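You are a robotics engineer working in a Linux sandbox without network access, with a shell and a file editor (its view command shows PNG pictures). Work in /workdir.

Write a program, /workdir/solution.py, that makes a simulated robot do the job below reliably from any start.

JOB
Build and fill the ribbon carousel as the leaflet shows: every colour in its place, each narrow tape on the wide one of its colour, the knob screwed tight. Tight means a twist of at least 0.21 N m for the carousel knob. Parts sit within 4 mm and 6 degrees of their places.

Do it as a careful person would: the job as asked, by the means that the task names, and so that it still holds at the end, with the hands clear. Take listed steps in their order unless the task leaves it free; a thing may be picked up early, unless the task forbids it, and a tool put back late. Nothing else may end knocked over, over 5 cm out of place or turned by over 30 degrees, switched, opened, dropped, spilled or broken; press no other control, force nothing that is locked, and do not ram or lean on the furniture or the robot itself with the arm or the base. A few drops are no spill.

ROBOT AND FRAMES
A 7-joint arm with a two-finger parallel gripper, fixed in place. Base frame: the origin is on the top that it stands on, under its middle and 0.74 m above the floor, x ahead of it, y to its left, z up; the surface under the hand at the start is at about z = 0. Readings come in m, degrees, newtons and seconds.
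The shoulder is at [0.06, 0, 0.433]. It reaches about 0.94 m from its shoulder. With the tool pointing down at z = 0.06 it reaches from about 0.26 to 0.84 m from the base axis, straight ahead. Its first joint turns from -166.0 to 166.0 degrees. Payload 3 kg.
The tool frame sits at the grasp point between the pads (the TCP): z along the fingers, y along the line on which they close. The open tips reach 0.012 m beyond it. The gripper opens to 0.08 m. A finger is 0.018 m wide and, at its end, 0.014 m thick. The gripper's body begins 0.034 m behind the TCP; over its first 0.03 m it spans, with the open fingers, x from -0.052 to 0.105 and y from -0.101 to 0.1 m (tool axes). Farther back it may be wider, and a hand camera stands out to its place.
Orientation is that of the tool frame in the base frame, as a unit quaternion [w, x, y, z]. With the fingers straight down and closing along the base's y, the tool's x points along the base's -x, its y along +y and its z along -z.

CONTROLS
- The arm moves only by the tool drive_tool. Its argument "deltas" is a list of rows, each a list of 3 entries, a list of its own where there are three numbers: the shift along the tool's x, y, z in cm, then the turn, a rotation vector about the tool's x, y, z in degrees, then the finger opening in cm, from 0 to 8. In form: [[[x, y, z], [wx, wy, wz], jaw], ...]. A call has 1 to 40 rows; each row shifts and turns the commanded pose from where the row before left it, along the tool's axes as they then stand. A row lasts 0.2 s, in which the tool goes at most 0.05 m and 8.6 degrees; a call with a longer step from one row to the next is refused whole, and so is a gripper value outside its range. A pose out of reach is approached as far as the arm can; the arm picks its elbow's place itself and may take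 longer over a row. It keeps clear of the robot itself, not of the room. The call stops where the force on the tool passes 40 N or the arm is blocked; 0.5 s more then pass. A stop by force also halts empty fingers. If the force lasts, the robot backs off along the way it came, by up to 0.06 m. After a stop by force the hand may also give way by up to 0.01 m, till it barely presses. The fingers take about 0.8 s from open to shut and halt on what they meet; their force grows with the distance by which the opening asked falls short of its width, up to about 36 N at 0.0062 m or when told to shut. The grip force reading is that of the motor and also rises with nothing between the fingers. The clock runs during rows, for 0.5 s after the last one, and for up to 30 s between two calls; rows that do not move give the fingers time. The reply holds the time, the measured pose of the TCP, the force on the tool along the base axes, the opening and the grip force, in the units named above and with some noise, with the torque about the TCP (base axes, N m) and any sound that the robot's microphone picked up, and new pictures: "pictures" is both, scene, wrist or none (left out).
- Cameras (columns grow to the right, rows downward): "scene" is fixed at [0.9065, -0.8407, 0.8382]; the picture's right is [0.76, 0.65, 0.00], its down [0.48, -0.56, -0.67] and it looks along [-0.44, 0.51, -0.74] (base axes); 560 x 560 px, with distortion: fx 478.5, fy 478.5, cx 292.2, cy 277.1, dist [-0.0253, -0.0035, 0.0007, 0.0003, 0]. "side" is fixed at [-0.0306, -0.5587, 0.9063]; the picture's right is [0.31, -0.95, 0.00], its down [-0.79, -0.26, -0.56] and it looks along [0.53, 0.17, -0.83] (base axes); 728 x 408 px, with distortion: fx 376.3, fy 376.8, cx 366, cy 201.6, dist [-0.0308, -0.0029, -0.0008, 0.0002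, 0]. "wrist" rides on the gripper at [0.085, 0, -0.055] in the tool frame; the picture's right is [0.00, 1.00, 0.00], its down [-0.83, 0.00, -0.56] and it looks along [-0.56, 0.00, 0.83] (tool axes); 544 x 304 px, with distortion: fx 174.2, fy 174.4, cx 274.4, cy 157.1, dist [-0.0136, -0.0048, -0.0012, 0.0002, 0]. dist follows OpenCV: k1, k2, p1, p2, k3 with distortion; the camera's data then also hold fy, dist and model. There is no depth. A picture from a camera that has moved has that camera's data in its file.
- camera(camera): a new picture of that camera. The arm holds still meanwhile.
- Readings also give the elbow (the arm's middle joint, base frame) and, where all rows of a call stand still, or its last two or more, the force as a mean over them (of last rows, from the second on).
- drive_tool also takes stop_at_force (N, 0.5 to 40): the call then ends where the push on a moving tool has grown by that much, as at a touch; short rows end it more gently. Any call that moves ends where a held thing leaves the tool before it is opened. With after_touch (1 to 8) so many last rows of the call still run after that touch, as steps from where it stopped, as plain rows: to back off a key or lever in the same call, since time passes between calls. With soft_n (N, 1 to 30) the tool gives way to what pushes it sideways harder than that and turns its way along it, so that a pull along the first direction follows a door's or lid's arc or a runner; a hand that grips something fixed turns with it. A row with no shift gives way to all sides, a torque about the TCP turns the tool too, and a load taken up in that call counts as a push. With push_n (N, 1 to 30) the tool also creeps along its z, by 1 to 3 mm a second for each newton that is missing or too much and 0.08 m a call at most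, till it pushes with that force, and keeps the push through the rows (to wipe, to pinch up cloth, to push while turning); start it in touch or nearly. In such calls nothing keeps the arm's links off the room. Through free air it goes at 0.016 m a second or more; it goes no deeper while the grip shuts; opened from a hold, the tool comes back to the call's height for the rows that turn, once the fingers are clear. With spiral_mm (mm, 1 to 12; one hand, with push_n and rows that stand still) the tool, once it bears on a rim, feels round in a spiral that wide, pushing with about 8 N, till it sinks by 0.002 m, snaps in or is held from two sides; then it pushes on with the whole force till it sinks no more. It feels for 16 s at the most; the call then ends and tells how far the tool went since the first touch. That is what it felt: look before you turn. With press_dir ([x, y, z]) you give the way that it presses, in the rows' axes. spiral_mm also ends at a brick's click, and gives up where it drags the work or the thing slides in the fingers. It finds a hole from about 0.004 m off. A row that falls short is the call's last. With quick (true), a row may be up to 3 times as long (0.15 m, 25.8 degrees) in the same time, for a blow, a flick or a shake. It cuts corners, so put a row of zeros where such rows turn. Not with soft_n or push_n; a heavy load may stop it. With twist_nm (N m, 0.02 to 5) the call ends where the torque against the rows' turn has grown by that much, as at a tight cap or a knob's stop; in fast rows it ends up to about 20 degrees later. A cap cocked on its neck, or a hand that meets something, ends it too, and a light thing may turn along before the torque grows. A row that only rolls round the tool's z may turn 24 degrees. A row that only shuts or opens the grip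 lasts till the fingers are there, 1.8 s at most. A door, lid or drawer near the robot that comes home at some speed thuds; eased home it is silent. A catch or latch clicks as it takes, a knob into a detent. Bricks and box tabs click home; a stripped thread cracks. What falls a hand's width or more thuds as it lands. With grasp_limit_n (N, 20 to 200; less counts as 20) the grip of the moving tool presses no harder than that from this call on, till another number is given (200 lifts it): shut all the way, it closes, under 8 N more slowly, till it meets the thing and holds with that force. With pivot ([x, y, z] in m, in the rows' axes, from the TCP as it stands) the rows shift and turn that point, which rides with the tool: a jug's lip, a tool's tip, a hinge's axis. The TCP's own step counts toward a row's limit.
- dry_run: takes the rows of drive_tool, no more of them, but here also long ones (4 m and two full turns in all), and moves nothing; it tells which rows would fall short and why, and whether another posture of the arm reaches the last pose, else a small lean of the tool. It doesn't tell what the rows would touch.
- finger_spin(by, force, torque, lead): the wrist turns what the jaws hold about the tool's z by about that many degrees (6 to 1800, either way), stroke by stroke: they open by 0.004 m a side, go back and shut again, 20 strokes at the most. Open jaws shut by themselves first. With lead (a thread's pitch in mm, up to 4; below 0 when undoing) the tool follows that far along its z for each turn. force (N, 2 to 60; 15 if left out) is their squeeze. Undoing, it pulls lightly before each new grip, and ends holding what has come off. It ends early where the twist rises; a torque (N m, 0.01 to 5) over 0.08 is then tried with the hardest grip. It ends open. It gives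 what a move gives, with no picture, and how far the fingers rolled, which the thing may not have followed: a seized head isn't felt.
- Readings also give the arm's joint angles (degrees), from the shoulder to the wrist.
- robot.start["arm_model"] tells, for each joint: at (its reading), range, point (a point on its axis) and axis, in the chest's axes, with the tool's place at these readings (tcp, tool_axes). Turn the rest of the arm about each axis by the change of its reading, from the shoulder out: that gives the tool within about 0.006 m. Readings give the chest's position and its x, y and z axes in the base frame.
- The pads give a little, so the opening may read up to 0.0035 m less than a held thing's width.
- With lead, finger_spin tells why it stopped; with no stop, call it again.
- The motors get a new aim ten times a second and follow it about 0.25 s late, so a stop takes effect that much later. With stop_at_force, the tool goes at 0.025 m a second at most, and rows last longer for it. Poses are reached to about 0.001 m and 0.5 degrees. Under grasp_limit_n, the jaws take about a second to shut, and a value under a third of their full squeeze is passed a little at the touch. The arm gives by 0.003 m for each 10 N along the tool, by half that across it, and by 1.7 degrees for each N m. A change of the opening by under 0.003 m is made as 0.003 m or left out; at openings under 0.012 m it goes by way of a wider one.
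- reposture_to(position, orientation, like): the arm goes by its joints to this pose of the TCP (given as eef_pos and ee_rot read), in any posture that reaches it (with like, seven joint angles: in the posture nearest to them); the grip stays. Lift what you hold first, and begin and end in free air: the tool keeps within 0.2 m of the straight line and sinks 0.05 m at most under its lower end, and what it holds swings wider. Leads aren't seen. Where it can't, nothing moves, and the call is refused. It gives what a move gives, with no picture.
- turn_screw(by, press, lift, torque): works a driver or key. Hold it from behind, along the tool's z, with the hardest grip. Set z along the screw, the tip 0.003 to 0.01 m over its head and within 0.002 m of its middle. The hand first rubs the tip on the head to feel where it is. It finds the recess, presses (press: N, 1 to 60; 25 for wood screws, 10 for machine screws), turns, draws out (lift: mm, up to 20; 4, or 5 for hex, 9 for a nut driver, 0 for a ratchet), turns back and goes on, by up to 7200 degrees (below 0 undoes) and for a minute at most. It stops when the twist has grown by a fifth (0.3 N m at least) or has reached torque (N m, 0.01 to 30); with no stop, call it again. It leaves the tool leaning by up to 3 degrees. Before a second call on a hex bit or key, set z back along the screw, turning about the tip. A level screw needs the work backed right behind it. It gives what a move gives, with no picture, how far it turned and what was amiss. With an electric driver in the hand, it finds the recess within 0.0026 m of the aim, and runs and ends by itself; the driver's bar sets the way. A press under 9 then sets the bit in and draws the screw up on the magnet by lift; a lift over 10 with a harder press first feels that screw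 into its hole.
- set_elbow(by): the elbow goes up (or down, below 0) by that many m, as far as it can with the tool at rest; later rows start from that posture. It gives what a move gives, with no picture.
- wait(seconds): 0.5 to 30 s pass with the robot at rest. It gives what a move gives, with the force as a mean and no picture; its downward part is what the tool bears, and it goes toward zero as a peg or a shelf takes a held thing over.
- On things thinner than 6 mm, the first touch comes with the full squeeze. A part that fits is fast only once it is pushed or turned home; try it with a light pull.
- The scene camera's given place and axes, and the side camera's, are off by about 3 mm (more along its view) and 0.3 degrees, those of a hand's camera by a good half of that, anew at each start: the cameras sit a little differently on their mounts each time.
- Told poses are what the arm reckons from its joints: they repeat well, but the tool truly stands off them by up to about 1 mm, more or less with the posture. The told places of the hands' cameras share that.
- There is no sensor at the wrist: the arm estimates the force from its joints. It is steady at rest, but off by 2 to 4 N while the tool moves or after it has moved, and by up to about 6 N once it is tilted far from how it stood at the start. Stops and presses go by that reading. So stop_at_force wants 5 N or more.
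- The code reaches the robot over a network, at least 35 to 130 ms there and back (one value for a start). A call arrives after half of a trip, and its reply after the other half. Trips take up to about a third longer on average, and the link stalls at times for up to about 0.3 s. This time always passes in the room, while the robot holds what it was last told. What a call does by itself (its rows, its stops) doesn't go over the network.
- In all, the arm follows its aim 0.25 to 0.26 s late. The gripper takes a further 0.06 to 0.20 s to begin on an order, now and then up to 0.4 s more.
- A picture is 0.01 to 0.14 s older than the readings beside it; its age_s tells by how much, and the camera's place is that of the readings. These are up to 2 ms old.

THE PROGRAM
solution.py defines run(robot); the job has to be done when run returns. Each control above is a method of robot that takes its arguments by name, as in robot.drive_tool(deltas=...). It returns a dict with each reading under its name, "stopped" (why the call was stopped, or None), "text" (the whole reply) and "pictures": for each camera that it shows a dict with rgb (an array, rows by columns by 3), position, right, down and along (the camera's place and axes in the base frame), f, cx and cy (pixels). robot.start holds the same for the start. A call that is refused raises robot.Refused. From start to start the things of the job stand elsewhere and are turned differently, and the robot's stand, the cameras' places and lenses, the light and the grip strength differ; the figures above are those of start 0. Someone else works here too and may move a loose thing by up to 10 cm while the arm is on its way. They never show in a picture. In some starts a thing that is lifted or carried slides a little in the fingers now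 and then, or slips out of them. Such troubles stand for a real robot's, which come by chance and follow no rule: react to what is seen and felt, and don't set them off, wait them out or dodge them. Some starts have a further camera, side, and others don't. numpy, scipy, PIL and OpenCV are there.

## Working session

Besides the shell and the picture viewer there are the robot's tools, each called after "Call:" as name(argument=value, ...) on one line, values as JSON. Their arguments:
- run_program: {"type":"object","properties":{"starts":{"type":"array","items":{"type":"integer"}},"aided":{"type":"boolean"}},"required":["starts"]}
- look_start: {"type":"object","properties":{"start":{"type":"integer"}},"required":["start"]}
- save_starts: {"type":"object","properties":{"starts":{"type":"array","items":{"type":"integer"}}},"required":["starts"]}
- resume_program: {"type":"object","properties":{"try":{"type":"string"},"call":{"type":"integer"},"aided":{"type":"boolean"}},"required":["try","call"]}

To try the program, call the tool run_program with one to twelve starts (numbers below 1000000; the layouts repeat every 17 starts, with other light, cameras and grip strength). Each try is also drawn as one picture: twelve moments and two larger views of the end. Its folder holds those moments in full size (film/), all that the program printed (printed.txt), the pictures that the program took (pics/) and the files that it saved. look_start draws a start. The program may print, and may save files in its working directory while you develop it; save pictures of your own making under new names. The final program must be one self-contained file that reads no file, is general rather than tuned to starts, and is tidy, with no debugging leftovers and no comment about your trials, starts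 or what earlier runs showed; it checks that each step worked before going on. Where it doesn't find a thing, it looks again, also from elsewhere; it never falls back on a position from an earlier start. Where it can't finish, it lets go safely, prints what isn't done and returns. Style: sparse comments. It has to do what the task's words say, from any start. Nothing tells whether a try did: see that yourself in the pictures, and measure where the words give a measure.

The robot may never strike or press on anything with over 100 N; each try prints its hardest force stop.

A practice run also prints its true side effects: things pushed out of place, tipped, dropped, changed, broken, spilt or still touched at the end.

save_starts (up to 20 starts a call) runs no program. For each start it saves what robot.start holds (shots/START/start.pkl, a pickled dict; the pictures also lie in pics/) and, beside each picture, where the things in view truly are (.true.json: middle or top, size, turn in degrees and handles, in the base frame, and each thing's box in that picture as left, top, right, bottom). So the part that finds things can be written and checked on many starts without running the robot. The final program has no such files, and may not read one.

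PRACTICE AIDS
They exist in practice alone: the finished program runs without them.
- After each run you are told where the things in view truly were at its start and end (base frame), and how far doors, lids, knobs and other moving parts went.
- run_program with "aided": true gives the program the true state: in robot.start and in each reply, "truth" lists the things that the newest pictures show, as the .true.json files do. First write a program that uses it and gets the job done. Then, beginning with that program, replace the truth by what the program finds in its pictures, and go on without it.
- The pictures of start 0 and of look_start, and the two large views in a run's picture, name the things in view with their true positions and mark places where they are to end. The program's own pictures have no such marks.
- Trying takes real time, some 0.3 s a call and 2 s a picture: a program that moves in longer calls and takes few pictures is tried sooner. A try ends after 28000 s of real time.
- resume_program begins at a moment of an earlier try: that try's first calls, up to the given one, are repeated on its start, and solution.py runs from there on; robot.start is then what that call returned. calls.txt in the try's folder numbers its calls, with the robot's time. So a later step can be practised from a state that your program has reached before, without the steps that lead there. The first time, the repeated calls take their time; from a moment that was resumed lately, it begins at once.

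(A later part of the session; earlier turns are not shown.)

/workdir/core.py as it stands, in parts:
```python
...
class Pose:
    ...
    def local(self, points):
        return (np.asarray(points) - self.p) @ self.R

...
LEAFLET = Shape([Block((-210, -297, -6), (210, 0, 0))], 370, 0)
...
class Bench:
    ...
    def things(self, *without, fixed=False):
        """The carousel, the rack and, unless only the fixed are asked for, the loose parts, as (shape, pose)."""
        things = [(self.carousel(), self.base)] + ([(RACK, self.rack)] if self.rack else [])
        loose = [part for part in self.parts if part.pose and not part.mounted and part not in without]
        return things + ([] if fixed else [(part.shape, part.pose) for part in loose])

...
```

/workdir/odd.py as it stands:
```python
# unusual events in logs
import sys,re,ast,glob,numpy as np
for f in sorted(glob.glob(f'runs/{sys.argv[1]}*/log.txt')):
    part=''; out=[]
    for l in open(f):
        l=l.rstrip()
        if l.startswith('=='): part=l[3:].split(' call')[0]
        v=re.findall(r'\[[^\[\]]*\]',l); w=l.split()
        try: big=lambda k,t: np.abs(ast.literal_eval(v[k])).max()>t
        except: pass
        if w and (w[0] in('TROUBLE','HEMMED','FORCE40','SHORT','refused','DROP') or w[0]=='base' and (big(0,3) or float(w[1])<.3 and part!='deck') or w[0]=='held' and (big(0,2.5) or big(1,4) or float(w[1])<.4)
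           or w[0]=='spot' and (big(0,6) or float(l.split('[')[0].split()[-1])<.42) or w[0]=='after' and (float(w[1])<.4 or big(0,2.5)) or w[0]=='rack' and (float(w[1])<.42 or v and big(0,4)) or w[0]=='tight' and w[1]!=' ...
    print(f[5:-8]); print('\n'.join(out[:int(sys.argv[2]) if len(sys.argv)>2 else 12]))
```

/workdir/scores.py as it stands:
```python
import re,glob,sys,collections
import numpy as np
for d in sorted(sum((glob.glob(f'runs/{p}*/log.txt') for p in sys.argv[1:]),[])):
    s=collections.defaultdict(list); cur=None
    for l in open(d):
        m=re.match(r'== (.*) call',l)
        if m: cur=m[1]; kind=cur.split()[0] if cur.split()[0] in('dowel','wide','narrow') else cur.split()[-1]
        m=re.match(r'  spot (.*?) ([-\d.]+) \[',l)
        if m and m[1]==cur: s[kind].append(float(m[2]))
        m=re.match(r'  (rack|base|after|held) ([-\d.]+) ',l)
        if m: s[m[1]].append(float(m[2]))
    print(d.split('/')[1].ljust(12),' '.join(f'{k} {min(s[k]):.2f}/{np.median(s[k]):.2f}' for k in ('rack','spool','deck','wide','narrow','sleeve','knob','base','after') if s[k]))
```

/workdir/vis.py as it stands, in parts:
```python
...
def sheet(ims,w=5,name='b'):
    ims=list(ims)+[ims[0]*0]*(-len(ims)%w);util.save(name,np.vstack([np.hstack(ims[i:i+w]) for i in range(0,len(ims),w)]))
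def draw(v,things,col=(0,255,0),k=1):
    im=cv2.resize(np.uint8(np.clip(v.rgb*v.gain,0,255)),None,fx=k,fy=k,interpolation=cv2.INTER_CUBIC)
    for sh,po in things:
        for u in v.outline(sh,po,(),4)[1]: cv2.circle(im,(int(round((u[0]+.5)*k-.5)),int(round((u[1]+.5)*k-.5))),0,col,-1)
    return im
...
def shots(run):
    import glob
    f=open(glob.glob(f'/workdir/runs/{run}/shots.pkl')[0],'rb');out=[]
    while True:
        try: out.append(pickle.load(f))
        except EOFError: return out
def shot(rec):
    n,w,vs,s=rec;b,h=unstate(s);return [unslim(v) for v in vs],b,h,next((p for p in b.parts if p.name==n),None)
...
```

Call:
run_program(starts=[52,53,54,56,57,58,59,60,61,62,63,65])

```text
start 52: the program ran to its end; ended at 779 s after 376 calls; force stops 0; side effects: none; picture: runs/035_start52/film.png
truly, at the start (base frame, m): spool dowel middle [0.428, -0.458, 0.038], turned 90.0 degrees; ribbon spool middle [0.218, -0.54, 0.022], turned 90.0 degrees; spool dowel middle [0.428, -0.413, 0.038], turned 90.0 degrees; ribbon spool middle [0.308, -0.24, 0.022], turned 90.0 degrees; spool dowel middle [0.428, -0.368, 0.038], turned 90.0 degrees; ribbon spool middle [0.228, -0.213, 0.022], turned -37.0 degrees; spool dowel middle [0.428, -0.323, 0.038], turned 90.0 degrees; ribbon spool middle [0.507, -0.506, 0.019], turned -66.0 degrees; carousel deck middle [0.253, -0.68, 0.035], turned 90.0 degrees; wide washi tape roll middle [0.483, -0.181, 0.022], turned -120.0 degrees; narrow washi tape roll middle [0.485, -0.386, 0.017], turned 142.0 degrees; wide washi tape roll middle [0.383, -0.566, 0.022], turned 175.0 degrees; narrow washi tape roll middle [0.374, -0.04, 0.017], turned -162.0 degrees; wide washi tape roll middle [0.479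, -0.088, 0.022], turned 151.0 degrees; narrow washi tape roll middle [0.337, -0.167, 0.017], turned 131.0 degrees; wide washi tape roll middle [0.429, -0.262, 0.022], turned -113.0 degrees
truly, at the end (base frame, m): spool dowel middle [0.272, -0.328, 0.044], turned -94.0 degrees; ribbon spool middle [0.271, -0.328, 0.044], turned -29.0 degrees; spool dowel middle [0.211, -0.39, 0.044], turned 91.0 degrees; ribbon spool middle [0.211, -0.391, 0.044], turned 30.0 degrees; spool dowel middle [0.273, -0.451, 0.044], turned -179.0 degrees; ribbon spool middle [0.273, -0.452, 0.044], turned -166.0 degrees; spool dowel middle [0.335, -0.389, 0.044], turned -80.0 degrees; ribbon spool middle [0.335, -0.389, 0.044], turned -129.0 degrees; carousel deck middle [0.273, -0.39, 0.088], turned 91.0 degrees; wide washi tape roll middle [0.234, -0.353, 0.081], turned 71.0 degrees; narrow washi tape roll middle [0.235, -0.353, 0.101], turned 73.0 degrees; wide washi tape roll middle [0.235, -0.428, 0.081], turned 136.0 degrees; narrow washi tape roll middle [0.235, -0.429, 0.101], turned 148.0 degrees; wide washi tape roll middle [0.312, -0.427, 0.082], turned -37.0 degrees; narrow washi tape roll middle [0.312, -0.428, 0.102], turned -77.0 degrees; wide washi tape roll middle [0.31, -0.351, 0.081], turned -142.0 degrees
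The carousel is built and its knob is tight.

start 53: the program ran to its end; ended at 880 s after 394 calls; force stops 0; side effects: none; picture: runs/035_start53/film.png
truly, at the start (base frame, m): spool dowel middle [0.616, 0.01, 0.038], turned 45.0 degrees; ribbon spool middle [0.409, 0.1, 0.022], turned 45.0 degrees; spool dowel middle [0.647, 0.042, 0.038], turned 45.0 degrees; ribbon spool middle [0.81, 0.369, 0.022], turned -119.0 degrees; spool dowel middle [0.679, 0.074, 0.038], turned 45.0 degrees; ribbon spool middle [0.716, 0.207, 0.022], turned 136.0 degrees; spool dowel middle [0.711, 0.106, 0.038], turned 45.0 degrees; ribbon spool middle [0.472, 0.037, 0.022], turned 45.0 degrees; carousel deck middle [0.37, -0.056, 0.035], turned -41.0 degrees; wide washi tape roll middle [0.734, 0.313, 0.022], turned 45.0 degrees; narrow washi tape roll middle [0.576, -0.091, 0.017], turned 96.0 degrees; wide washi tape roll middle [0.503, -0.122, 0.022], turned -94.0 degrees; narrow washi tape roll middle [0.678, 0.468, 0.013], turned 51.0 degrees; wide washi tape roll middle [0.695, 0.377, 0.022], turned -10.0 degrees; narrow washi tape roll middle [0.799, 0.275, 0.017], turned 0.0 degrees; wide washi tape roll middle [0.782, 0.103, 0.022], turned 0.0 degrees
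truly, at the end (base frame, m): spool dowel middle [0.596, 0.211, 0.044], turned 120.0 degrees; ribbon spool middle [0.596, 0.211, 0.044], turned 53.0 degrees; spool dowel middle [0.509, 0.209, 0.044], turned -117.0 degrees; ribbon spool middle [0.508, 0.208, 0.044], turned 32.0 degrees; spool dowel middle [0.51, 0.121, 0.044], turned 63.0 degrees; ribbon spool middle [0.511, 0.121, 0.044], turned 43.0 degrees; spool dowel middle [0.598, 0.123, 0.044], turned -178.0 degrees; ribbon spool middle [0.599, 0.123, 0.044], turned 20.0 degrees; carousel deck middle [0.553, 0.166, 0.089], turned -43.0 degrees; wide washi tape roll middle [0.552, 0.22, 0.082], turned -8.0 degrees; narrow washi tape roll middle [0.552, 0.221, 0.102], turned 82.0 degrees; wide washi tape roll middle [0.5, 0.164, 0.082], turned -147.0 degrees; narrow washi tape roll middle [0.673, 0.556, 0.008], turned 53.0 degrees; wide washi tape roll middle [0.554, 0.112, 0.082], turned -89.0 degrees; narrow washi tape roll middle [0.554, 0.113, 0.102], turned -59.0 degrees; wide washi tape roll middle [0.608, 0.168, 0.082], turned -154.0 degrees
wide yellow tape: the wide yellow tape left the fingers; trying again
Stopped: a step of the leaflet could not be finished.
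Not done: narrow blue tape, sleeve, knob.

start 54: the program ran to its end; ended at 829 s after 383 calls; force stops 0; side effects: none; picture: runs/035_start54/film.png
truly, at the start (base frame, m): spool dowel middle [0.545, -0.06, 0.038], turned 45.0 degrees; ribbon spool middle [0.355, -0.007, 0.022], turned -144.0 degrees; spool dowel middle [0.577, -0.029, 0.038], turned 45.0 degrees; ribbon spool middle [0.781, 0.089, 0.022], turned 113.0 degrees; spool dowel middle [0.608, 0.003, 0.038], turned 45.0 degrees; ribbon spool middle [0.579, 0.197, 0.022], turned -124.0 degrees; spool dowel middle [0.64, 0.035, 0.038], turned 45.0 degrees; ribbon spool middle [0.68, 0.0, 0.022], turned -162.0 degrees; carousel deck middle [0.264, -0.094, 0.035], turned 45.0 degrees; wide washi tape roll middle [0.706, 0.294, 0.022], turned -4.0 degrees; narrow washi tape roll middle [0.496, -0.165, 0.017], turned -89.0 degrees; wide washi tape roll middle [0.442, -0.108, 0.022], turned 71.0 degrees; narrow washi tape roll middle [0.65, 0.435, 0.014], turned 122.0 degrees; wide washi tape roll middle [0.559, 0.284, 0.022], turned -66.0 degrees; narrow washi tape roll middle [0.737, 0.202, 0.017], turned -93.0 degrees; wide washi tape roll middle [0.567, -0.122, 0.022], turned -61.0 degrees
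truly, at the end (base frame, m): spool dowel middle [0.525, 0.14, 0.044], turned 131.0 degrees; ribbon spool middle [0.525, 0.14, 0.044], turned -137.0 degrees; spool dowel middle [0.438, 0.139, 0.044], turned -120.0 degrees; ribbon spool middle [0.437, 0.139, 0.044], turned 10.0 degrees; spool dowel middle [0.439, 0.051, 0.044], turned 58.0 degrees; ribbon spool middle [0.439, 0.052, 0.044], turned -126.0 degrees; spool dowel middle [0.527, 0.053, 0.044], turned 153.0 degrees; ribbon spool middle [0.526, 0.052, 0.044], turned -176.0 degrees; carousel deck middle [0.482, 0.096, 0.088], turned 135.0 degrees; wide washi tape roll middle [0.483, 0.15, 0.081], turned -42.0 degrees; narrow washi tape roll middle [0.482, 0.15, 0.101], turned -114.0 degrees; wide washi tape roll middle [0.429, 0.096, 0.081], turned -35.0 degrees; narrow washi tape roll middle [0.429, 0.096, 0.101], turned 164.0 degrees; wide washi tape roll middle [0.483, 0.043, 0.081], turned -82.0 degrees; narrow washi tape roll middle [0.483, 0.042, 0.101], turned -149.0 degrees; wide washi tape roll middle [0.537, 0.096, 0.081], turned 103.0 degrees
wide pink tape: the wide pink tape left the fingers; trying again
The carousel is built and its knob is tight.

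start 56: the program ran to its end; ended at 777 s after 364 calls; force stops 0; side effects: none; picture: runs/035_start56/film.png
truly, at the start (base frame, m): spool dowel middle [0.392, -0.478, 0.038], turned 0.0 degrees; ribbon spool middle [0.31, -0.249, 0.022], turned -111.0 degrees; spool dowel middle [0.437, -0.478, 0.038], turned 0.0 degrees; ribbon spool middle [0.809, -0.384, 0.022], turned 152.0 degrees; spool dowel middle [0.482, -0.478, 0.038], turned 0.0 degrees; ribbon spool middle [0.746, -0.492, 0.022], turned -156.0 degrees; spool dowel middle [0.527, -0.478, 0.038], turned 0.0 degrees; ribbon spool middle [0.308, -0.518, 0.022], turned -57.0 degrees; carousel deck middle [0.17, -0.303, 0.035], turned 0.0 degrees; wide washi tape roll middle [0.449, -0.552, 0.019], turned -115.0 degrees; narrow washi tape roll middle [0.303, -0.443, 0.017], turned -171.0 degrees; wide washi tape roll middle [0.21, -0.499, 0.022], turned 20.0 degrees; narrow washi tape roll middle [0.765, -0.218, 0.017], turned -111.0 degrees; wide washi tape roll middle [0.607, -0.516, 0.022], turned 104.0 degrees; narrow washi tape roll middle [0.63, -0.333, 0.017], turned 0.0 degrees; wide washi tape roll middle [0.319, -0.36, 0.022], turned -93.0 degrees
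truly, at the end (base frame, m): spool dowel middle [0.521, -0.323, 0.044], turned 89.0 degrees; ribbon spool middle [0.522, -0.324, 0.044], turned 59.0 degrees; spool dowel middle [0.458, -0.261, 0.044], turned 180.0 degrees; ribbon spool middle [0.459, -0.262, 0.044], turned 63.0 degrees; spool dowel middle [0.397, -0.323, 0.044], turned 9.0 degrees; ribbon spool middle [0.397, -0.323, 0.044], turned -75.0 degrees; spool dowel middle [0.459, -0.385, 0.044], turned 140.0 degrees; ribbon spool middle [0.459, -0.386, 0.044], turned -37.0 degrees; carousel deck middle [0.458, -0.323, 0.088], turned 1.0 degrees; wide washi tape roll middle [0.496, -0.284, 0.081], turned -144.0 degrees; narrow washi tape roll middle [0.496, -0.284, 0.101], turned 139.0 degrees; wide washi tape roll middle [0.419, -0.285, 0.081], turned -59.0 degrees; narrow washi tape roll middle [0.419, -0.285, 0.101], turned 140.0 degrees; wide washi tape roll middle [0.421, -0.361, 0.082], turned 134.0 degrees; narrow washi tape roll middle [0.421, -0.362, 0.102], turned -100.0 degrees; wide washi tape roll middle [0.497, -0.361, 0.081], turned -34.0 degrees
The carousel is built and its knob is tight.

start 57: the program ran to its end; ended at 736 s after 360 calls; force stops 0; side effects: none; picture: runs/035_start57/film.png
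truly, at the start (base frame, m): spool dowel middle [0.342, -0.478, 0.038], turned 0.0 degrees; ribbon spool middle [0.26, -0.268, 0.022], turned 0.0 degrees; spool dowel middle [0.387, -0.478, 0.038], turned 0.0 degrees; ribbon spool middle [0.607, -0.5, 0.022], turned -4.0 degrees; spool dowel middle [0.432, -0.478, 0.038], turned 0.0 degrees; ribbon spool middle [0.553, -0.261, 0.022], turned 171.0 degrees; spool dowel middle [0.477, -0.478, 0.038], turned 0.0 degrees; ribbon spool middle [0.471, -0.541, 0.022], turned -160.0 degrees; carousel deck middle [0.12, -0.303, 0.035], turned 0.0 degrees; wide washi tape roll middle [0.708, -0.206, 0.02], turned -3.0 degrees; narrow washi tape roll middle [0.265, -0.479, 0.017], turned 158.0 degrees; wide washi tape roll middle [0.024, -0.475, 0.02], turned 160.0 degrees; narrow washi tape roll middle [0.558, -0.341, 0.017], turned -79.0 degrees; wide washi tape roll middle [0.803, -0.252, 0.018], turned 165.0 degrees; narrow washi tape roll middle [0.369, -0.537, 0.017], turned 96.0 degrees; wide washi tape roll middle [0.693, -0.516, 0.022], turned 63.0 degrees
truly, at the end (base frame, m): spool dowel middle [0.472, -0.323, 0.044], turned 95.0 degrees; ribbon spool middle [0.471, -0.322, 0.044], turned 11.0 degrees; spool dowel middle [0.41, -0.261, 0.044], turned 178.0 degrees; ribbon spool middle [0.408, -0.261, 0.044], turned -33.0 degrees; spool dowel middle [0.348, -0.323, 0.044], turned 8.0 degrees; ribbon spool middle [0.347, -0.324, 0.044], turned 12.0 degrees; spool dowel middle [0.41, -0.385, 0.044], turned 129.0 degrees; ribbon spool middle [0.409, -0.386, 0.044], turned -180.0 degrees; carousel deck middle [0.41, -0.324, 0.088], turned 1.0 degrees; wide washi tape roll middle [0.446, -0.285, 0.081], turned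 65.0 degrees; narrow washi tape roll middle [0.446, -0.285, 0.101], turned 30.0 degrees; wide washi tape roll middle [0.371, -0.286, 0.081], turned 134.0 degrees; narrow washi tape roll middle [0.371, -0.287, 0.101], turned 141.0 degrees; wide washi tape roll middle [0.371, -0.362, 0.082], turned -105.0 degrees; narrow washi tape roll middle [0.371, -0.363, 0.102], turned 76.0 degrees; wide washi tape roll middle [0.448, -0.361, 0.081], turned -165.0 degrees
The carousel is built and its knob is tight.

start 58: the simulator could not run this start; take another

start 59: the program ran to its end; ended at 712 s after 354 calls; force stops 0; side effects: none; picture: runs/035_start59/film.png
truly, at the start (base frame, m): spool dowel middle [0.478, 0.342, 0.038], turned 90.0 degrees; ribbon spool middle [0.436, 0.176, 0.022], turned -142.0 degrees; spool dowel middle [0.478, 0.387, 0.038], turned 90.0 degrees; ribbon spool middle [0.269, 0.554, 0.022], turned 80.0 degrees; spool dowel middle [0.478, 0.432, 0.038], turned 90.0 degrees; ribbon spool middle [0.36, 0.646, 0.022], turned 120.0 degrees; spool dowel middle [0.478, 0.477, 0.038], turned 90.0 degrees; ribbon spool middle [0.531, 0.166, 0.022], turned -171.0 degrees; carousel deck middle [0.303, 0.12, 0.035], turned 90.0 degrees; wide washi tape roll middle [0.236, 0.787, 0.022], turned -157.0 degrees; narrow washi tape roll middle [0.55, 0.472, 0.015], turned -142.0 degrees; wide washi tape roll middle [0.464, 0.035, 0.022], turned 93.0 degrees; narrow washi tape roll middle [0.258, 0.663, 0.017], turned 57.0 degrees; wide washi tape roll middle [0.31, 0.785, 0.022], turned -177.0 degrees; narrow washi tape roll middle [0.435, 0.565, 0.017], turned -136.0 degrees; wide washi tape roll middle [0.52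, 0.618, 0.022], turned -91.0 degrees
truly, at the end (base frame, m): spool dowel middle [0.324, 0.472, 0.044], turned -177.0 degrees; ribbon spool middle [0.324, 0.472, 0.044], turned 118.0 degrees; spool dowel middle [0.262, 0.409, 0.044], turned -94.0 degrees; ribbon spool middle [0.262, 0.409, 0.044], turned -49.0 degrees; spool dowel middle [0.324, 0.348, 0.044], turned 100.0 degrees; ribbon spool middle [0.324, 0.347, 0.044], turned 60.0 degrees; spool dowel middle [0.386, 0.41, 0.044], turned -161.0 degrees; ribbon spool middle [0.387, 0.41, 0.044], turned -101.0 degrees; carousel deck middle [0.324, 0.41, 0.088], turned 89.0 degrees; wide washi tape roll middle [0.287, 0.449, 0.081], turned -8.0 degrees; narrow washi tape roll middle [0.286, 0.448, 0.101], turned 176.0 degrees; wide washi tape roll middle [0.285, 0.372, 0.082], turned -8.0 degrees; narrow washi tape roll middle [0.286, 0.372, 0.102], turned -64.0 degrees; wide washi tape roll middle [0.361, 0.371, 0.082], turned -48.0 degrees; narrow washi tape roll middle [0.361, 0.371, 0.102], turned 172.0 degrees; wide washi tape roll middle [0.363, 0.447, 0.081], turned -41.0 degrees
The carousel is built and its knob is tight.

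start 60: the program ran to its end; ended at 859 s after 401 calls; force stops 0; side effects: none; picture: runs/035_start60/film.png
truly, at the start (base frame, m): spool dowel middle [0.545, -0.06, 0.038], turned 45.0 degrees; ribbon spool middle [0.609, -0.076, 0.022], turned -76.0 degrees; spool dowel middle [0.577, -0.029, 0.038], turned 45.0 degrees; ribbon spool middle [0.614, 0.178, 0.022], turned 45.0 degrees; spool dowel middle [0.608, 0.003, 0.038], turned 45.0 degrees; ribbon spool middle [0.55, 0.242, 0.022], turned 45.0 degrees; spool dowel middle [0.64, 0.035, 0.038], turned 45.0 degrees; ribbon spool middle [0.496, -0.075, 0.022], turned 46.0 degrees; carousel deck middle [0.264, -0.094, 0.035], turned 45.0 degrees; wide washi tape roll middle [0.687, 0.359, 0.022], turned 86.0 degrees; narrow washi tape roll middle [0.39, -0.252, 0.017], turned -154.0 degrees; wide washi tape roll middle [0.392, -0.004, 0.022], turned 168.0 degrees; narrow washi tape roll middle [0.744, 0.075, 0.017], turned -117.0 degrees; wide washi tape roll middle [0.575, 0.367, 0.018], turned 12.0 degrees; narrow washi tape roll middle [0.791, 0.34, 0.014], turned -148.0 degrees; wide washi tape roll middle [0.828, 0.261, 0.022], turned 80.0 degrees
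truly, at the end (base frame, m): spool dowel middle [0.526, 0.141, 0.044], turned 60.0 degrees; ribbon spool middle [0.526, 0.141, 0.044], turned -110.0 degrees; spool dowel middle [0.439, 0.141, 0.044], turned -51.0 degrees; ribbon spool middle [0.439, 0.14, 0.044], turned -20.0 degrees; spool dowel middle [0.439, 0.053, 0.044], turned 59.0 degrees; ribbon spool middle [0.438, 0.053, 0.044], turned -120.0 degrees; spool dowel middle [0.526, 0.053, 0.044], turned 173.0 degrees; ribbon spool middle [0.526, 0.052, 0.044], turned 90.0 degrees; carousel deck middle [0.483, 0.097, 0.088], turned 136.0 degrees; wide washi tape roll middle [0.482, 0.151, 0.081], turned 51.0 degrees; narrow washi tape roll middle [0.482, 0.15, 0.101], turned 111.0 degrees; wide washi tape roll middle [0.428, 0.096, 0.081], turned 134.0 degrees; narrow washi tape roll middle [0.428, 0.096, 0.101], turned 121.0 degrees; wide washi tape roll middle [0.483, 0.043, 0.082], turned 1.0 degrees; narrow washi tape roll middle [0.483, 0.043, 0.102], turned -69.0 degrees; wide washi tape roll middle [0.536, 0.097, 0.081], turned -154.0 degrees
orange spool: the orange spool left the fingers; trying again
orange spool: the orange spool left the fingers; trying again
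narrow blue tape: the narrow blue tape left the fingers; trying again
The carousel is built and its knob is tight.

start 61: the program ran to its end; ended at 779 s after 364 calls; force stops 0; side effects: none; picture: runs/035_start61/film.png
truly, at the start (base frame, m): spool dowel middle [0.428, -0.458, 0.038], turned 90.0 degrees; ribbon spool middle [0.253, -0.538, 0.022], turned 15.0 degrees; spool dowel middle [0.428, -0.413, 0.038], turned 90.0 degrees; ribbon spool middle [0.465, -0.169, 0.022], turned -71.0 degrees; spool dowel middle [0.428, -0.368, 0.038], turned 90.0 degrees; ribbon spool middle [0.218, -0.24, 0.022], turned 90.0 degrees; spool dowel middle [0.428, -0.323, 0.038], turned 90.0 degrees; ribbon spool middle [0.486, -0.62, 0.022], turned 34.0 degrees; carousel deck middle [0.253, -0.68, 0.035], turned 90.0 degrees; wide washi tape roll middle [0.479, -0.327, 0.022], turned -42.0 degrees; narrow washi tape roll middle [0.401, -0.548, 0.017], turned 140.0 degrees; wide washi tape roll middle [0.506, -0.48, 0.018], turned 137.0 degrees; narrow washi tape roll middle [0.218, -0.16, 0.017], turned 90.0 degrees; wide washi tape roll middle [0.352, -0.173, 0.022], turned 148.0 degrees; narrow washi tape roll middle [0.28, -0.107, 0.017], turned 177.0 degrees; wide washi tape roll middle [0.216, 0.0, 0.019], turned 15.0 degrees
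truly, at the end (base frame, m): spool dowel middle [0.272, -0.328, 0.044], turned -95.0 degrees; ribbon spool middle [0.271, -0.328, 0.044], turned -103.0 degrees; spool dowel middle [0.211, -0.39, 0.044], turned 91.0 degrees; ribbon spool middle [0.211, -0.391, 0.044], turned -111.0 degrees; spool dowel middle [0.273, -0.452, 0.044], turned -180.0 degrees; ribbon spool middle [0.273, -0.452, 0.044], turned -100.0 degrees; spool dowel middle [0.335, -0.389, 0.044], turned -79.0 degrees; ribbon spool middle [0.335, -0.389, 0.044], turned -45.0 degrees; carousel deck middle [0.273, -0.39, 0.088], turned 92.0 degrees; wide washi tape roll middle [0.234, -0.354, 0.081], turned -81.0 degrees; narrow washi tape roll middle [0.233, -0.354, 0.101], turned 150.0 degrees; wide washi tape roll middle [0.236, -0.43, 0.081], turned 130.0 degrees; narrow washi tape roll middle [0.236, -0.429, 0.101], turned 162.0 degrees; wide washi tape roll middle [0.312, -0.428, 0.082], turned 99.0 degrees; narrow washi tape roll middle [0.312, -0.428, 0.102], turned 28.0 degrees; wide washi tape roll middle [0.31, -0.351, 0.082], turned 47.0 degrees
The carousel is built and its knob is tight.

start 62: the program ran to its end; ended at 1280 s after 552 calls; force stops 0; side effects: none; picture: runs/035_start62/film.png
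truly, at the start (base frame, m): spool dowel middle [0.545, -0.06, 0.038], turned 45.0 degrees; ribbon spool middle [0.348, 0.0, 0.022], turned 146.0 degrees; spool dowel middle [0.577, -0.029, 0.038], turned 45.0 degrees; ribbon spool middle [0.663, -0.025, 0.022], turned 60.0 degrees; spool dowel middle [0.608, 0.003, 0.038], turned 45.0 degrees; ribbon spool middle [0.759, 0.221, 0.022], turned 144.0 degrees; spool dowel middle [0.64, 0.035, 0.038], turned 45.0 degrees; ribbon spool middle [0.614, -0.08, 0.022], turned 40.0 degrees; carousel deck middle [0.264, -0.094, 0.035], turned 45.0 degrees; wide washi tape roll middle [0.762, 0.093, 0.022], turned 112.0 degrees; narrow washi tape roll middle [0.557, 0.226, 0.017], turned -20.0 degrees; wide washi tape roll middle [0.511, -0.172, 0.022], turned -21.0 degrees; narrow washi tape roll middle [0.783, 0.345, 0.014], turned -35.0 degrees; wide washi tape roll middle [0.693, 0.386, 0.022], turned -33.0 degrees; narrow washi tape roll middle [0.647, 0.272, 0.017], turned 33.0 degrees; wide washi tape roll middle [0.665, 0.072, 0.022], turned -131.0 degrees
truly, at the end (base frame, m): spool dowel middle [0.527, 0.141, 0.044], turned 135.0 degrees; ribbon spool middle [0.527, 0.141, 0.044], turned 141.0 degrees; spool dowel middle [0.44, 0.141, 0.044], turned -132.0 degrees; ribbon spool middle [0.439, 0.141, 0.044], turned -75.0 degrees; spool dowel middle [0.439, 0.053, 0.044], turned 92.0 degrees; ribbon spool middle [0.44, 0.053, 0.044], turned -169.0 degrees; spool dowel middle [0.527, 0.053, 0.044], turned 60.0 degrees; ribbon spool middle [0.528, 0.053, 0.044], turned 45.0 degrees; carousel deck middle [0.484, 0.097, 0.088], turned 134.0 degrees; wide washi tape roll middle [0.485, 0.15, 0.081], turned 68.0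 degrees; narrow washi tape roll middle [0.485, 0.15, 0.101], turned -14.0 degrees; wide washi tape roll middle [0.43, 0.098, 0.081], turned -76.0 degrees; narrow washi tape roll middle [0.43, 0.098, 0.101], turned -127.0 degrees; wide washi tape roll middle [0.483, 0.043, 0.081], turned -131.0 degrees; narrow washi tape roll middle [0.483, 0.042, 0.101], turned -84.0 degrees; wide washi tape roll middle [0.538, 0.095, 0.081], turned -26.0 degrees
The carousel is built and its knob is tight.

start 63: the program ran to its end; ended at 790 s after 369 calls; force stops 0; side effects: none; picture: runs/035_start63/film.png
truly, at the start (base frame, m): spool dowel middle [0.478, 0.292, 0.038], turned 90.0 degrees; ribbon spool middle [0.549, 0.348, 0.021], turned 51.0 degrees; spool dowel middle [0.478, 0.337, 0.038], turned 90.0 degrees; ribbon spool middle [0.358, 0.51, 0.022], turned 90.0 degrees; spool dowel middle [0.478, 0.382, 0.038], turned 90.0 degrees; ribbon spool middle [0.262, 0.571, 0.022], turned 112.0 degrees; spool dowel middle [0.478, 0.427, 0.038], turned 90.0 degrees; ribbon spool middle [0.529, 0.113, 0.022], turned 35.0 degrees; carousel deck middle [0.308, 0.103, 0.035], turned 7.0 degrees; wide washi tape roll middle [0.364, 0.603, 0.022], turned 25.0 degrees; narrow washi tape roll middle [0.346, 0.229, 0.017], turned 83.0 degrees; wide washi tape roll middle [0.52, 0.242, 0.022], turned -43.0 degrees; narrow washi tape roll middle [0.237, 0.735, 0.017], turned -106.0 degrees; wide washi tape roll middle [0.296, 0.646, 0.022], turned -90.0 degrees; narrow washi tape roll middle [0.514, 0.568, 0.017], turned 179.0 degrees; wide washi tape roll middle [0.551, 0.502, 0.019], turned 1.0 degrees
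truly, at the end (base frame, m): spool dowel middle [0.323, 0.422, 0.044], turned 179.0 degrees; ribbon spool middle [0.323, 0.422, 0.044], turned -101.0 degrees; spool dowel middle [0.261, 0.359, 0.044], turned -88.0 degrees; ribbon spool middle [0.261, 0.358, 0.044], turned 1.0 degrees; spool dowel middle [0.323, 0.298, 0.044], turned 103.0 degrees; ribbon spool middle [0.324, 0.298, 0.044], turned 43.0 degrees; spool dowel middle [0.385, 0.36, 0.044], turned -165.0 degrees; ribbon spool middle [0.386, 0.36, 0.044], turned 105.0 degrees; carousel deck middle [0.323, 0.36, 0.088], turned 1.0 degrees; wide washi tape roll middle [0.284, 0.397, 0.081], turned -124.0 degrees; narrow washi tape roll middle [0.284, 0.398, 0.101], turned -35.0 degrees; wide washi tape roll middle [0.286, 0.322, 0.081], turned -103.0 degrees; narrow washi tape roll middle [0.286, 0.322, 0.101], turned 164.0 degrees; wide washi tape roll middle [0.362, 0.323, 0.081], turned -80.0 degrees; narrow washi tape roll middle [0.362, 0.322, 0.101], turned 79.0 degrees; wide washi tape roll middle [0.361, 0.399, 0.081], turned 23.0 degrees
The carousel is built and its knob is tight.

start 65: the program ran to its end; ended at 724 s after 359 calls; force stops 0; side effects: none; picture: runs/035_start65/film.png
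truly, at the start (base frame, m): spool dowel middle [0.342, -0.478, 0.038], turned 0.0 degrees; ribbon spool middle [0.049, -0.447, 0.022], turned 179.0 degrees; spool dowel middle [0.387, -0.478, 0.038], turned 0.0 degrees; ribbon spool middle [0.462, -0.55, 0.02], turned 17.0 degrees; spool dowel middle [0.432, -0.478, 0.038], turned 0.0 degrees; ribbon spool middle [0.747, -0.44, 0.022], turned 3.0 degrees; spool dowel middle [0.477, -0.478, 0.038], turned 0.0 degrees; ribbon spool middle [0.26, -0.358, 0.022], turned 0.0 degrees; carousel deck middle [0.12, -0.303, 0.035], turned 0.0 degrees; wide washi tape roll middle [0.626, -0.403, 0.022], turned -18.0 degrees; narrow washi tape roll middle [0.252, -0.277, 0.017], turned -128.0 degrees; wide washi tape roll middle [0.284, -0.56, 0.018], turned 57.0 degrees; narrow washi tape roll middle [0.568, -0.245, 0.017], turned -7.0 degrees; wide washi tape roll middle [0.769, -0.233, 0.022], turned 58.0 degrees; narrow washi tape roll middle [0.647, -0.515, 0.017], turned -14.0 degrees; wide washi tape roll middle [0.559, -0.523, 0.022], turned -96.0 degrees
truly, at the end (base frame, m): spool dowel middle [0.471, -0.324, 0.044], turned 91.0 degrees; ribbon spool middle [0.472, -0.324, 0.044], turned -161.0 degrees; spool dowel middle [0.41, -0.261, 0.044], turned 173.0 degrees; ribbon spool middle [0.409, -0.261, 0.044], turned -44.0 degrees; spool dowel middle [0.348, -0.322, 0.044], turned 8.0 degrees; ribbon spool middle [0.347, -0.323, 0.044], turned 42.0 degrees; spool dowel middle [0.409, -0.385, 0.044], turned 109.0 degrees; ribbon spool middle [0.409, -0.386, 0.044], turned 10.0 degrees; carousel deck middle [0.41, -0.323, 0.088], turned 89.0 degrees; wide washi tape roll middle [0.448, -0.286, 0.081], turned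 -67.0 degrees; narrow washi tape roll middle [0.448, -0.286, 0.101], turned -179.0 degrees; wide washi tape roll middle [0.373, -0.285, 0.081], turned 35.0 degrees; narrow washi tape roll middle [0.372, -0.285, 0.101], turned 162.0 degrees; wide washi tape roll middle [0.37, -0.36, 0.082], turned -4.0 degrees; narrow washi tape roll middle [0.37, -0.36, 0.102], turned -116.0 degrees; wide washi tape roll middle [0.447, -0.363, 0.081], turned 72.0 degrees
The carousel is built and its knob is tight.
```

```bash
cd /workdir; python3 odd.py 035 | cut -c1-220 | head -90; python3 scores.py 035
```

```text
035_start52

035_start53
   wide yellow tape: TROUBLE the wide yellow tape left the fingers [0.6667, 0.2917, 0.1224] 0.0
   narrow blue tape: spot narrow blue tape 0.114 [12.58, -13.66, 17.54] [0.6919, 0.4539, 0.023] 97.318
   narrow blue tape: HEMMED narrow blue tape [0.67, 0.56, -0.0] [-0.0, -0.0, 1.0]
   narrow blue tape: HEMMED narrow blue tape [0.67, 0.56, -0.0] [-0.0, -0.0, 1.0]
   narrow blue tape: HEMMED narrow blue tape [0.67, 0.56, -0.0] [0.0, -0.0, 1.0]
   narrow blue tape: HEMMED narrow blue tape [0.67, 0.56, -0.0] [0.0, -0.0, 1.0]
   narrow blue tape: HEMMED narrow blue tape [0.67, 0.56, -0.0] [0.0, -0.0, 1.0]
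   narrow blue tape: HEMMED narrow blue tape [0.67, 0.56, -0.0] [0.0, -0.0, 1.0]
   narrow blue tape: HEMMED narrow blue tape [0.67, 0.56, -0.0] [0.0, -0.0, 1.0]
   narrow blue tape: HEMMED narrow blue tape [0.67, 0.56, -0.0] [0.0, -0.0, 1.0]
   narrow blue tape: HEMMED narrow blue tape [0.67, 0.56, -0.0] [0.0, -0.0, 1.0]
   narrow blue tape: HEMMED narrow blue tape [0.67, 0.56, -0.0] [0.0, -0.0, 1.0]
035_start54
   wide pink tape: SHORT [-0.28, -0.6, -2.87] stopped in row 4: the held thing left the tool; the commanded pose is now the measured one [23.0, 56.0,
   wide pink tape: TROUBLE the wide pink tape left the fingers [0.706, 0.2928, 0.0966] 0.0
035_start56

035_start57

035_start59

035_start60
   orange spool: SHORT [0.04, -0.22, -0.17] stopped in row 4: the held thing left the tool; the commanded pose is now the measured one [-3.0, 39.0,
   orange spool: TROUBLE the orange spool left the fingers [0.5488, 0.2414, 0.1046] 0.021
   orange spool: SHORT [-0.57, -0.46, -0.77] stopped in row 4: the held thing left the tool; the commanded pose is now the measured one [-2.0, 39.0
   orange spool: TROUBLE the orange spool left the fingers [0.549, 0.24, 0.1038] 0.005
   narrow blue tape: SHORT [-0.49, 0.21, -0.76] stopped in row 4: the held thing left the tool; the commanded pose is now the measured one [6.0, 52.0, 
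   narrow blue tape: TROUBLE the narrow blue tape left the fingers [0.7425, 0.0751, 0.0972] 0.014
035_start61
   teal spool: held 0.766 [-0.25, 0.55, 6.67] [-0.0, 0.13, -0.0]
035_start62

035_start63
   narrow yellow tape: spot narrow yellow tape 0.033 [-15.13, 10.43, 22.23] [0.5003, 0.5777, 0.0311] 89.753
035_start65

035_start52  rack 0.56/0.72 spool 0.85/0.91 deck 0.65/0.65 wide 0.83/0.87 narrow 0.69/0.81 sleeve 0.45/0.58 knob 0.60/0.69 base 0.51/0.59 after 0.49/0.76
035_start53  rack 0.60/0.64 spool 0.88/0.92 deck 0.69/0.70 wide 0.84/0.89 narrow 0.11/0.76 base 0.50/0.62 after 0.53/0.76
035_start54  rack 0.57/0.61 spool 0.88/0.91 deck 0.68/0.69 wide 0.84/0.88 narrow 0.78/0.83 sleeve 0.78/0.81 knob 0.63/0.67 base 0.54/0.61 after 0.53/0.76
035_start56  rack 0.55/0.56 spool 0.68/0.89 deck 0.64/0.65 wide 0.75/0.88 narrow 0.53/0.75 sleeve 0.49/0.63 knob 0.70/0.74 base 0.46/0.56 after 0.54/0.74
035_start57  rack 0.55/0.61 spool 0.86/0.92 deck 0.71/0.72 wide 0.84/0.88 narrow 0.61/0.81 sleeve 0.58/0.65 knob 0.62/0.66 base 0.49/0.62 after 0.49/0.73
035_start59  rack 0.47/0.60 spool 0.90/0.92 deck 0.66/0.66 wide 0.82/0.88 narrow 0.81/0.84 sleeve 0.48/0.58 knob 0.71/0.72 base 0.52/0.59 after 0.53/0.76
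035_start60  rack 0.58/0.67 spool 0.88/0.93 deck 0.67/0.69 wide 0.83/0.87 narrow 0.74/0.83 sleeve 0.48/0.60 knob 0.68/0.74 base 0.50/0.61 after 0.54/0.76
035_start61  rack 0.64/0.74 spool 0.85/0.91 deck 0.68/0.69 wide 0.76/0.84 narrow 0.81/0.85 sleeve 0.52/0.62 knob 0.70/0.72 base 0.48/0.63 after 0.61/0.80
035_start62  rack 0.58/0.66 spool 0.77/0.88 deck 0.72/0.72 wide 0.85/0.89 narrow 0.79/0.84 sleeve 0.79/0.83 knob 0.57/0.64 base 0.55/0.64 after 0.63/0.80
035_start63  rack 0.54/0.58 spool 0.86/0.88 deck 0.60/0.61 wide 0.82/0.87 narrow 0.03/0.80 sleeve 0.56/0.60 knob 0.61/0.62 base 0.51/0.59 after 0.53/0.76
035_start65  rack 0.59/0.62 spool 0.72/0.89 deck 0.69/0.70 wide 0.83/0.88 narrow 0.80/0.86 sleeve 0.70/0.73 knob 0.71/0.74 base 0.57/0.64 after 0.61/0.80
```

```bash
cd /workdir && grep -n -A14 "== narrow blue" runs/035_start53/log.txt | cut -c1-200 | head -90
```

```text
285:== narrow blue tape call 297 t 530.5
286- grasp narrow blue tape 8.363 [-0.2, 0.37, -0.91] 125.954
287-route 2 [[0.752, 0.299, 0.173], [0.693, 0.442, 0.087]] [25.0, 73.0, 9.0, 55.0, 20.0, 55.0, 71.0]
288-  spot narrow blue tape 0.881 [-1.14, 1.04, 0.07] [0.6794, 0.4676, 0.0055] 15.662
289- grasp narrow blue tape 8.568 [-0.21, 0.36, -0.91] 127.623
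290-  spot narrow blue tape 0.114 [12.58, -13.66, 17.54] [0.6919, 0.4539, 0.023] 97.318
291-HEMMED narrow blue tape [0.67, 0.56, -0.0] [-0.0, -0.0, 1.0]
292-== narrow pink tape call 305 t 548.2
293- grasp narrow pink tape 2.487 [-0.0, -0.0, -1.0] 140.0
294-route 2 [[0.719, 0.152, 0.108], [0.577, -0.091, 0.101]] [-10.0, 34.0, -0.0, 129.0, -0.0, 17.0, 30.0]
295-  spot narrow pink tape 0.84 [-0.25, 0.55, -0.17] [0.5768, -0.0904, 0.0087] 0.005
296- grasp narrow pink tape 2.296 [-0.0, 0.0, -1.0] 140.0
297-  spot narrow pink tape 0.824 [0.2, -0.1, -0.02] [0.577, -0.0905, 0.0087] 0.042
298-  force 20.9
299-  closed 0.042 0.044 [0.42, -0.0, 13.99]
--
308:== narrow blue tape call 321 t 589.9
309-HEMMED narrow blue tape [0.67, 0.56, -0.0] [-0.0, -0.0, 1.0]
310-route 1 [[0.644, 0.531, 0.14]] [42.0, 70.0, 0.0, 49.0, 0.0, 61.0, -10.0]
311-route 1 [[0.644, 0.531, 0.14]] [42.0, 70.0, 0.0, 49.0, 0.0, 61.0, 100.0]
312-route 1 [[0.644, 0.531, 0.14]] [42.0, 70.0, 0.0, 49.0, 0.0, 61.0, -150.0]
313-  spot narrow blue tape 0.756 [0.08, -0.68, -0.82] [0.67, 0.56, -0.0] 0.042
314:== narrow blue tape call 327 t 615.9
315-HEMMED narrow blue tape [0.67, 0.56, -0.0] [0.0, -0.0, 1.0]
316-route 1 [[0.644, 0.53, 0.14]] [42.0, 70.0, 0.0, 49.0, 0.0, 61.0, -10.0]
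317-route 1 [[0.644, 0.53, 0.14]] [42.0, 70.0, 0.0, 49.0, 0.0, 61.0, 100.0]
318-route 1 [[0.644, 0.53, 0.14]] [42.0, 70.0, 0.0, 49.0, 0.0, 61.0, -150.0]
319-  spot narrow blue tape 0.759 [-0.09, -0.17, -0.18] [0.67, 0.56, -0.0] 0.073
320:== narrow blue tape call 333 t 639.7
321-HEMMED narrow blue tape [0.67, 0.56, -0.0] [0.0, -0.0, 1.0]
322-route 1 [[0.644, 0.53, 0.14]] [42.0, 70.0, 0.0, 49.0, 0.0, 61.0, -10.0]
323-route 1 [[0.644, 0.53, 0.14]] [42.0, 70.0, 0.0, 49.0, 0.0, 61.0, 100.0]
324-route 1 [[0.644, 0.53, 0.14]] [42.0, 70.0, 0.0, 49.0, 0.0, 61.0, -150.0]
325-  spot narrow blue tape 0.76 [0.09, 0.2, 0.24] [0.67, 0.56, -0.0] 0.097
326:== narrow blue tape call 339 t 662.5
327-HEMMED narrow blue tape [0.67, 0.56, -0.0] [0.0, -0.0, 1.0]
328-route 1 [[0.644, 0.53, 0.14]] [42.0, 70.0, 0.0, 49.0, 0.0, 61.0, -10.0]
329-route 1 [[0.644, 0.53, 0.14]] [42.0, 70.0, 0.0, 49.0, 0.0, 61.0, 100.0]
330-route 1 [[0.644, 0.53, 0.14]] [42.0, 70.0, 0.0, 49.0, 0.0, 61.0, -150.0]
331-  spot narrow blue tape 0.756 [-0.05, -0.23, -0.0] [0.67, 0.56, -0.0] 0.1
332:== narrow blue tape call 345 t 688.0
333-HEMMED narrow blue tape [0.67, 0.56, -0.0] [0.0, -0.0, 1.0]
334-route 1 [[0.644, 0.53, 0.14]] [42.0, 70.0, 0.0, 49.0, 0.0, 61.0, -10.0]
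335-route 1 [[0.644, 0.53, 0.14]] [42.0, 70.0, 0.0, 49.0, 0.0, 61.0, 100.0]
336-route 1 [[0.644, 0.53, 0.14]] [42.0, 70.0, 0.0, 49.0, 0.0, 61.0, -150.0]
337-  spot narrow blue tape 0.765 [0.08, 0.16, -0.07] [0.67, 0.56, -0.0] 0.136
338:== narrow blue tape call 351 t 713.1
339-HEMMED narrow blue tape [0.67, 0.56, -0.0] [0.0, -0.0, 1.0]
340-route 1 [[0.644, 0.53, 0.14]] [42.0, 70.0, 0.0, 49.0, 0.0, 61.0, -10.0]
341-route 1 [[0.644, 0.53, 0.14]] [42.0, 70.0, 0.0, 49.0, 0.0, 61.0, 100.0]
342-route 1 [[0.644, 0.53, 0.14]] [42.0, 70.0, 0.0, 49.0, 0.0, 61.0, -150.0]
343-  spot narrow blue tape 0.752 [-0.09, 0.03, 0.04] [0.67, 0.56, -0.0] 0.174
344:== narrow blue tape call 357 t 735.9
345-HEMMED narrow blue tape [0.67, 0.56, -0.0] [0.0, -0.0, 1.0]
346-route 1 [[0.644, 0.53, 0.14]] [42.0, 70.0, 0.0, 49.0, 0.0, 61.0, -10.0]
347-route 1 [[0.644, 0.53, 0.14]] [42.0, 70.0, 0.0, 49.0, 0.0, 61.0, 100.0]
348-route 1 [[0.644, 0.53, 0.14]] [42.0, 70.0, 0.0, 49.0, 0.0, 61.0, -150.0]
349-  spot narrow blue tape 0.756 [0.09, 0.01, -0.22] [0.67, 0.56, -0.0] 0.203
350:== narrow blue tape call 363 t 758.8
351-HEMMED narrow blue tape [0.67, 0.56, -0.0] [0.0, -0.0, 1.0]
352-route 1 [[0.644, 0.53, 0.14]] [42.0, 70.0, 0.0, 49.0, 0.0, 61.0, -10.0]
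353-route 1 [[0.644, 0.53, 0.14]] [42.0, 70.0, 0.0, 49.0, 0.0, 61.0, 100.0]
354-route 1 [[0.644, 0.53, 0.14]] [42.0, 70.0, 0.0, 49.0, 0.0, 61.0, -150.0]
355-  spot narrow blue tape 0.757 [-0.1568, -0.0392, 0.0325] [0.67, 0.56, -0.0] 0.222
356:== narrow blue tape call 369 t 781.7
357-HEMMED narrow blue tape [0.67, 0.56, -0.0] [0.0, -0.0, 1.0]
358-route 1 [[0.644, 0.53, 0.14]] [42.0, 70.0, 0.0, 49.0, 0.0, 61.0, -10.0]
359-route 1 [[0.644, 0.53, 0.14]] [42.0, 70.0, 0.0, 49.0, 0.0, 61.0, 100.0]
360-route 1 [[0.644, 0.53, 0.14]] [42.0, 70.0, 0.0, 49.0, 0.0, 61.0, -150.0]
361-  spot narrow blue tape 0.758 [0.09, -0.09, 0.03] [0.67, 0.56, -0.0] 0.249
362:== narrow blue tape call 375 t 806.7
363-HEMMED narrow blue tape [0.67, 0.56, -0.0] [0.0, -0.0, 1.0]
364-route 1 [[0.644, 0.53, 0.14]] [42.0, 70.0, 0.0, 49.0, 0.0, 61.0, -10.0]
365-route 1 [[0.644, 0.53, 0.14]] [42.0, 70.0, 0.0, 49.0, 0.0, 61.0, 100.0]
366-route 1 [[0.644, 0.53, 0.14]] [42.0, 70.0, 0.0, 49.0, 0.0, 61.0, -150.0]
367-  spot narrow blue tape 0.754 [-0.04, 0.13, 0.01] [0.67, 0.56, -0.0] 0.278
368:== narrow blue tape call 381 t 830.3
369-HEMMED narrow blue tape [0.67, 0.56, -0.0] [0.0, -0.0, 1.0]
370-route 1 [[0.644, 0.53, 0.14]] [42.0, 70.0, 0.0, 49.0, 0.0, 61.0, -10.0]
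371-route 1 [[0.644, 0.53, 0.14]] [42.0, 70.0, 0.0, 49.0, 0.0, 61.0, 100.0]
372-route 1 [[0.644, 0.53, 0.14]] [42.0, 70.0, 0.0, 49.0, 0.0, 61.0, -150.0]
373-  spot narrow blue tape 0.761 [0.05, -0.06, 0.2] [0.67, 0.56, -0.0] 0.306
374:== narrow blue tape call 387 t 855.2
375-HEMMED narrow blue tape [0.67, 0.56, -0.0] [0.0, -0.0, 1.0]
376-route 1 [[0.644, 0.53, 0.14]] [42.0, 70.0, 0.0, 49.0, 0.0, 61.0, -10.0]
377-route 1 [[0.644, 0.53, 0.14]] [42.0, 70.0, 0.0, 49.0, 0.0, 61.0, 100.0]
378-route 1 [[0.644, 0.53, 0.14]] [42.0, 70.0, 0.0, 49.0, 0.0, 61.0, -150.0]
379-  spot narrow blue tape 0.757 [-0.09, -0.26, -0.24] [0.67, 0.56, -0.0] 0.314
380-== end call 393 t 878.8
```

```bash
cd /workdir && cat t8.py | head -30; cat > t36.py <<'EOF'
from vis import *
import core
r=shots('035_start53')
for i,x in enumerate(r):
    if x[0]=='narrow blue tape': print(i,x[1],len(x[2]))
i=[i for i,x in enumerate(r) if x[0]=='narrow blue tape' and x[1]=='survey']
vs,b,h,p=shot(r[i[0]])
ims=[draw(v,b.things()+[(LEAFLET,b.leaflet)]) for v in vs[:2]]
sheet(ims,2)
print(b.mat.local([.673,.556,0]), b.leaflet.local([.673,.556,0]))
EOF
python3 t36.py; grep -n "==\|TROUBLE\|HEMM" runs/035_start62/log.txt | cut -c1-100
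```

```text
from vis import *
import core,mark,time,sys
core.debug=lambda *a: None
class FA: pass
def setup(run,tag,k=0):
    m=mark.marks(run); s=[x for x in m if x['tag']==tag][k]; b,_=unstate(s['state'])
    a=FA(); a.chain=Chain(m[0]['start']); a.pose=a.aim=Pose(*s['aim']); a.joints=a.chain.solve(a.pose); a.jaw=a.opening=s['jaw']
    return b,a,Planner(b,a),next(p for p in b.parts if p.name==tag)
if __name__=='__main__':
  for run,tag in (('019_start0','sleeve'),('019_start10','wide green tape')):
    b,a,pl,p=setup(run,tag)
    for i in range(3):
        t=time.time(); plan=pl.grasp(p)
        if not plan: print('none'); break
        h=in_hand(p,plan.tool); m=pl.berth(h,b.seat(p),p.entry); pk=pl.parking(h)
        print(tag,round(plan.cost,1),plan.tool.axis.round(2),round(bearing(plan.tool.R[:,0])),plan.joints.round(),round(pl.arm_room(plan.joints),3),'held',(h.pose.p*1000).round(),'mount',m and round(m.cost,1),'park',pk and round(pk.cost,1),round(time.time()-t,1))
        pl.shunned.append(plan.ready)
66 far 1
67 near 1
11:== dowel 1 call 12 t 19.0
28:== dowel 2 call 29 t 75.8
45:== dowel 3 call 46 t 106.3
61:== dowel 4 call 63 t 127.1
77:== teal spool call 80 t 148.0
93:== orange spool call 95 t 170.4
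127:== orange spool call 130 t 262.7
161:== orange spool call 162 t 348.5
195:== orange spool call 194 t 437.6
229:== orange spool call 226 t 525.6
263:== orange spool call 258 t 611.5
297:== purple spool call 290 t 698.9
313:== red spool call 305 t 725.4
329:== orange spool call 322 t 753.0
345:== deck call 339 t 783.5
362:== wide green tape call 359 t 822.0
379:== wide yellow tape call 376 t 846.6
396:== wide blue tape call 393 t 871.9
413:== wide pink tape call 410 t 896.8
430:== narrow green tape call 427 t 923.0
446:== narrow yellow tape call 444 t 951.4
462:== narrow blue tape call 460 t 976.2
478:== narrow pink tape call 476 t 1016.3
496:== sleeve call 493 t 1044.4
513:== knob call 510 t 1070.7
543:== end call 551 t 1277.1Traceback (most recent call last):
  File "/workdir/t36.py", line 7, in <module>
    vs,b,h,p=shot(r[i[0]])
                    ~^^^
IndexError: list index out of range
```

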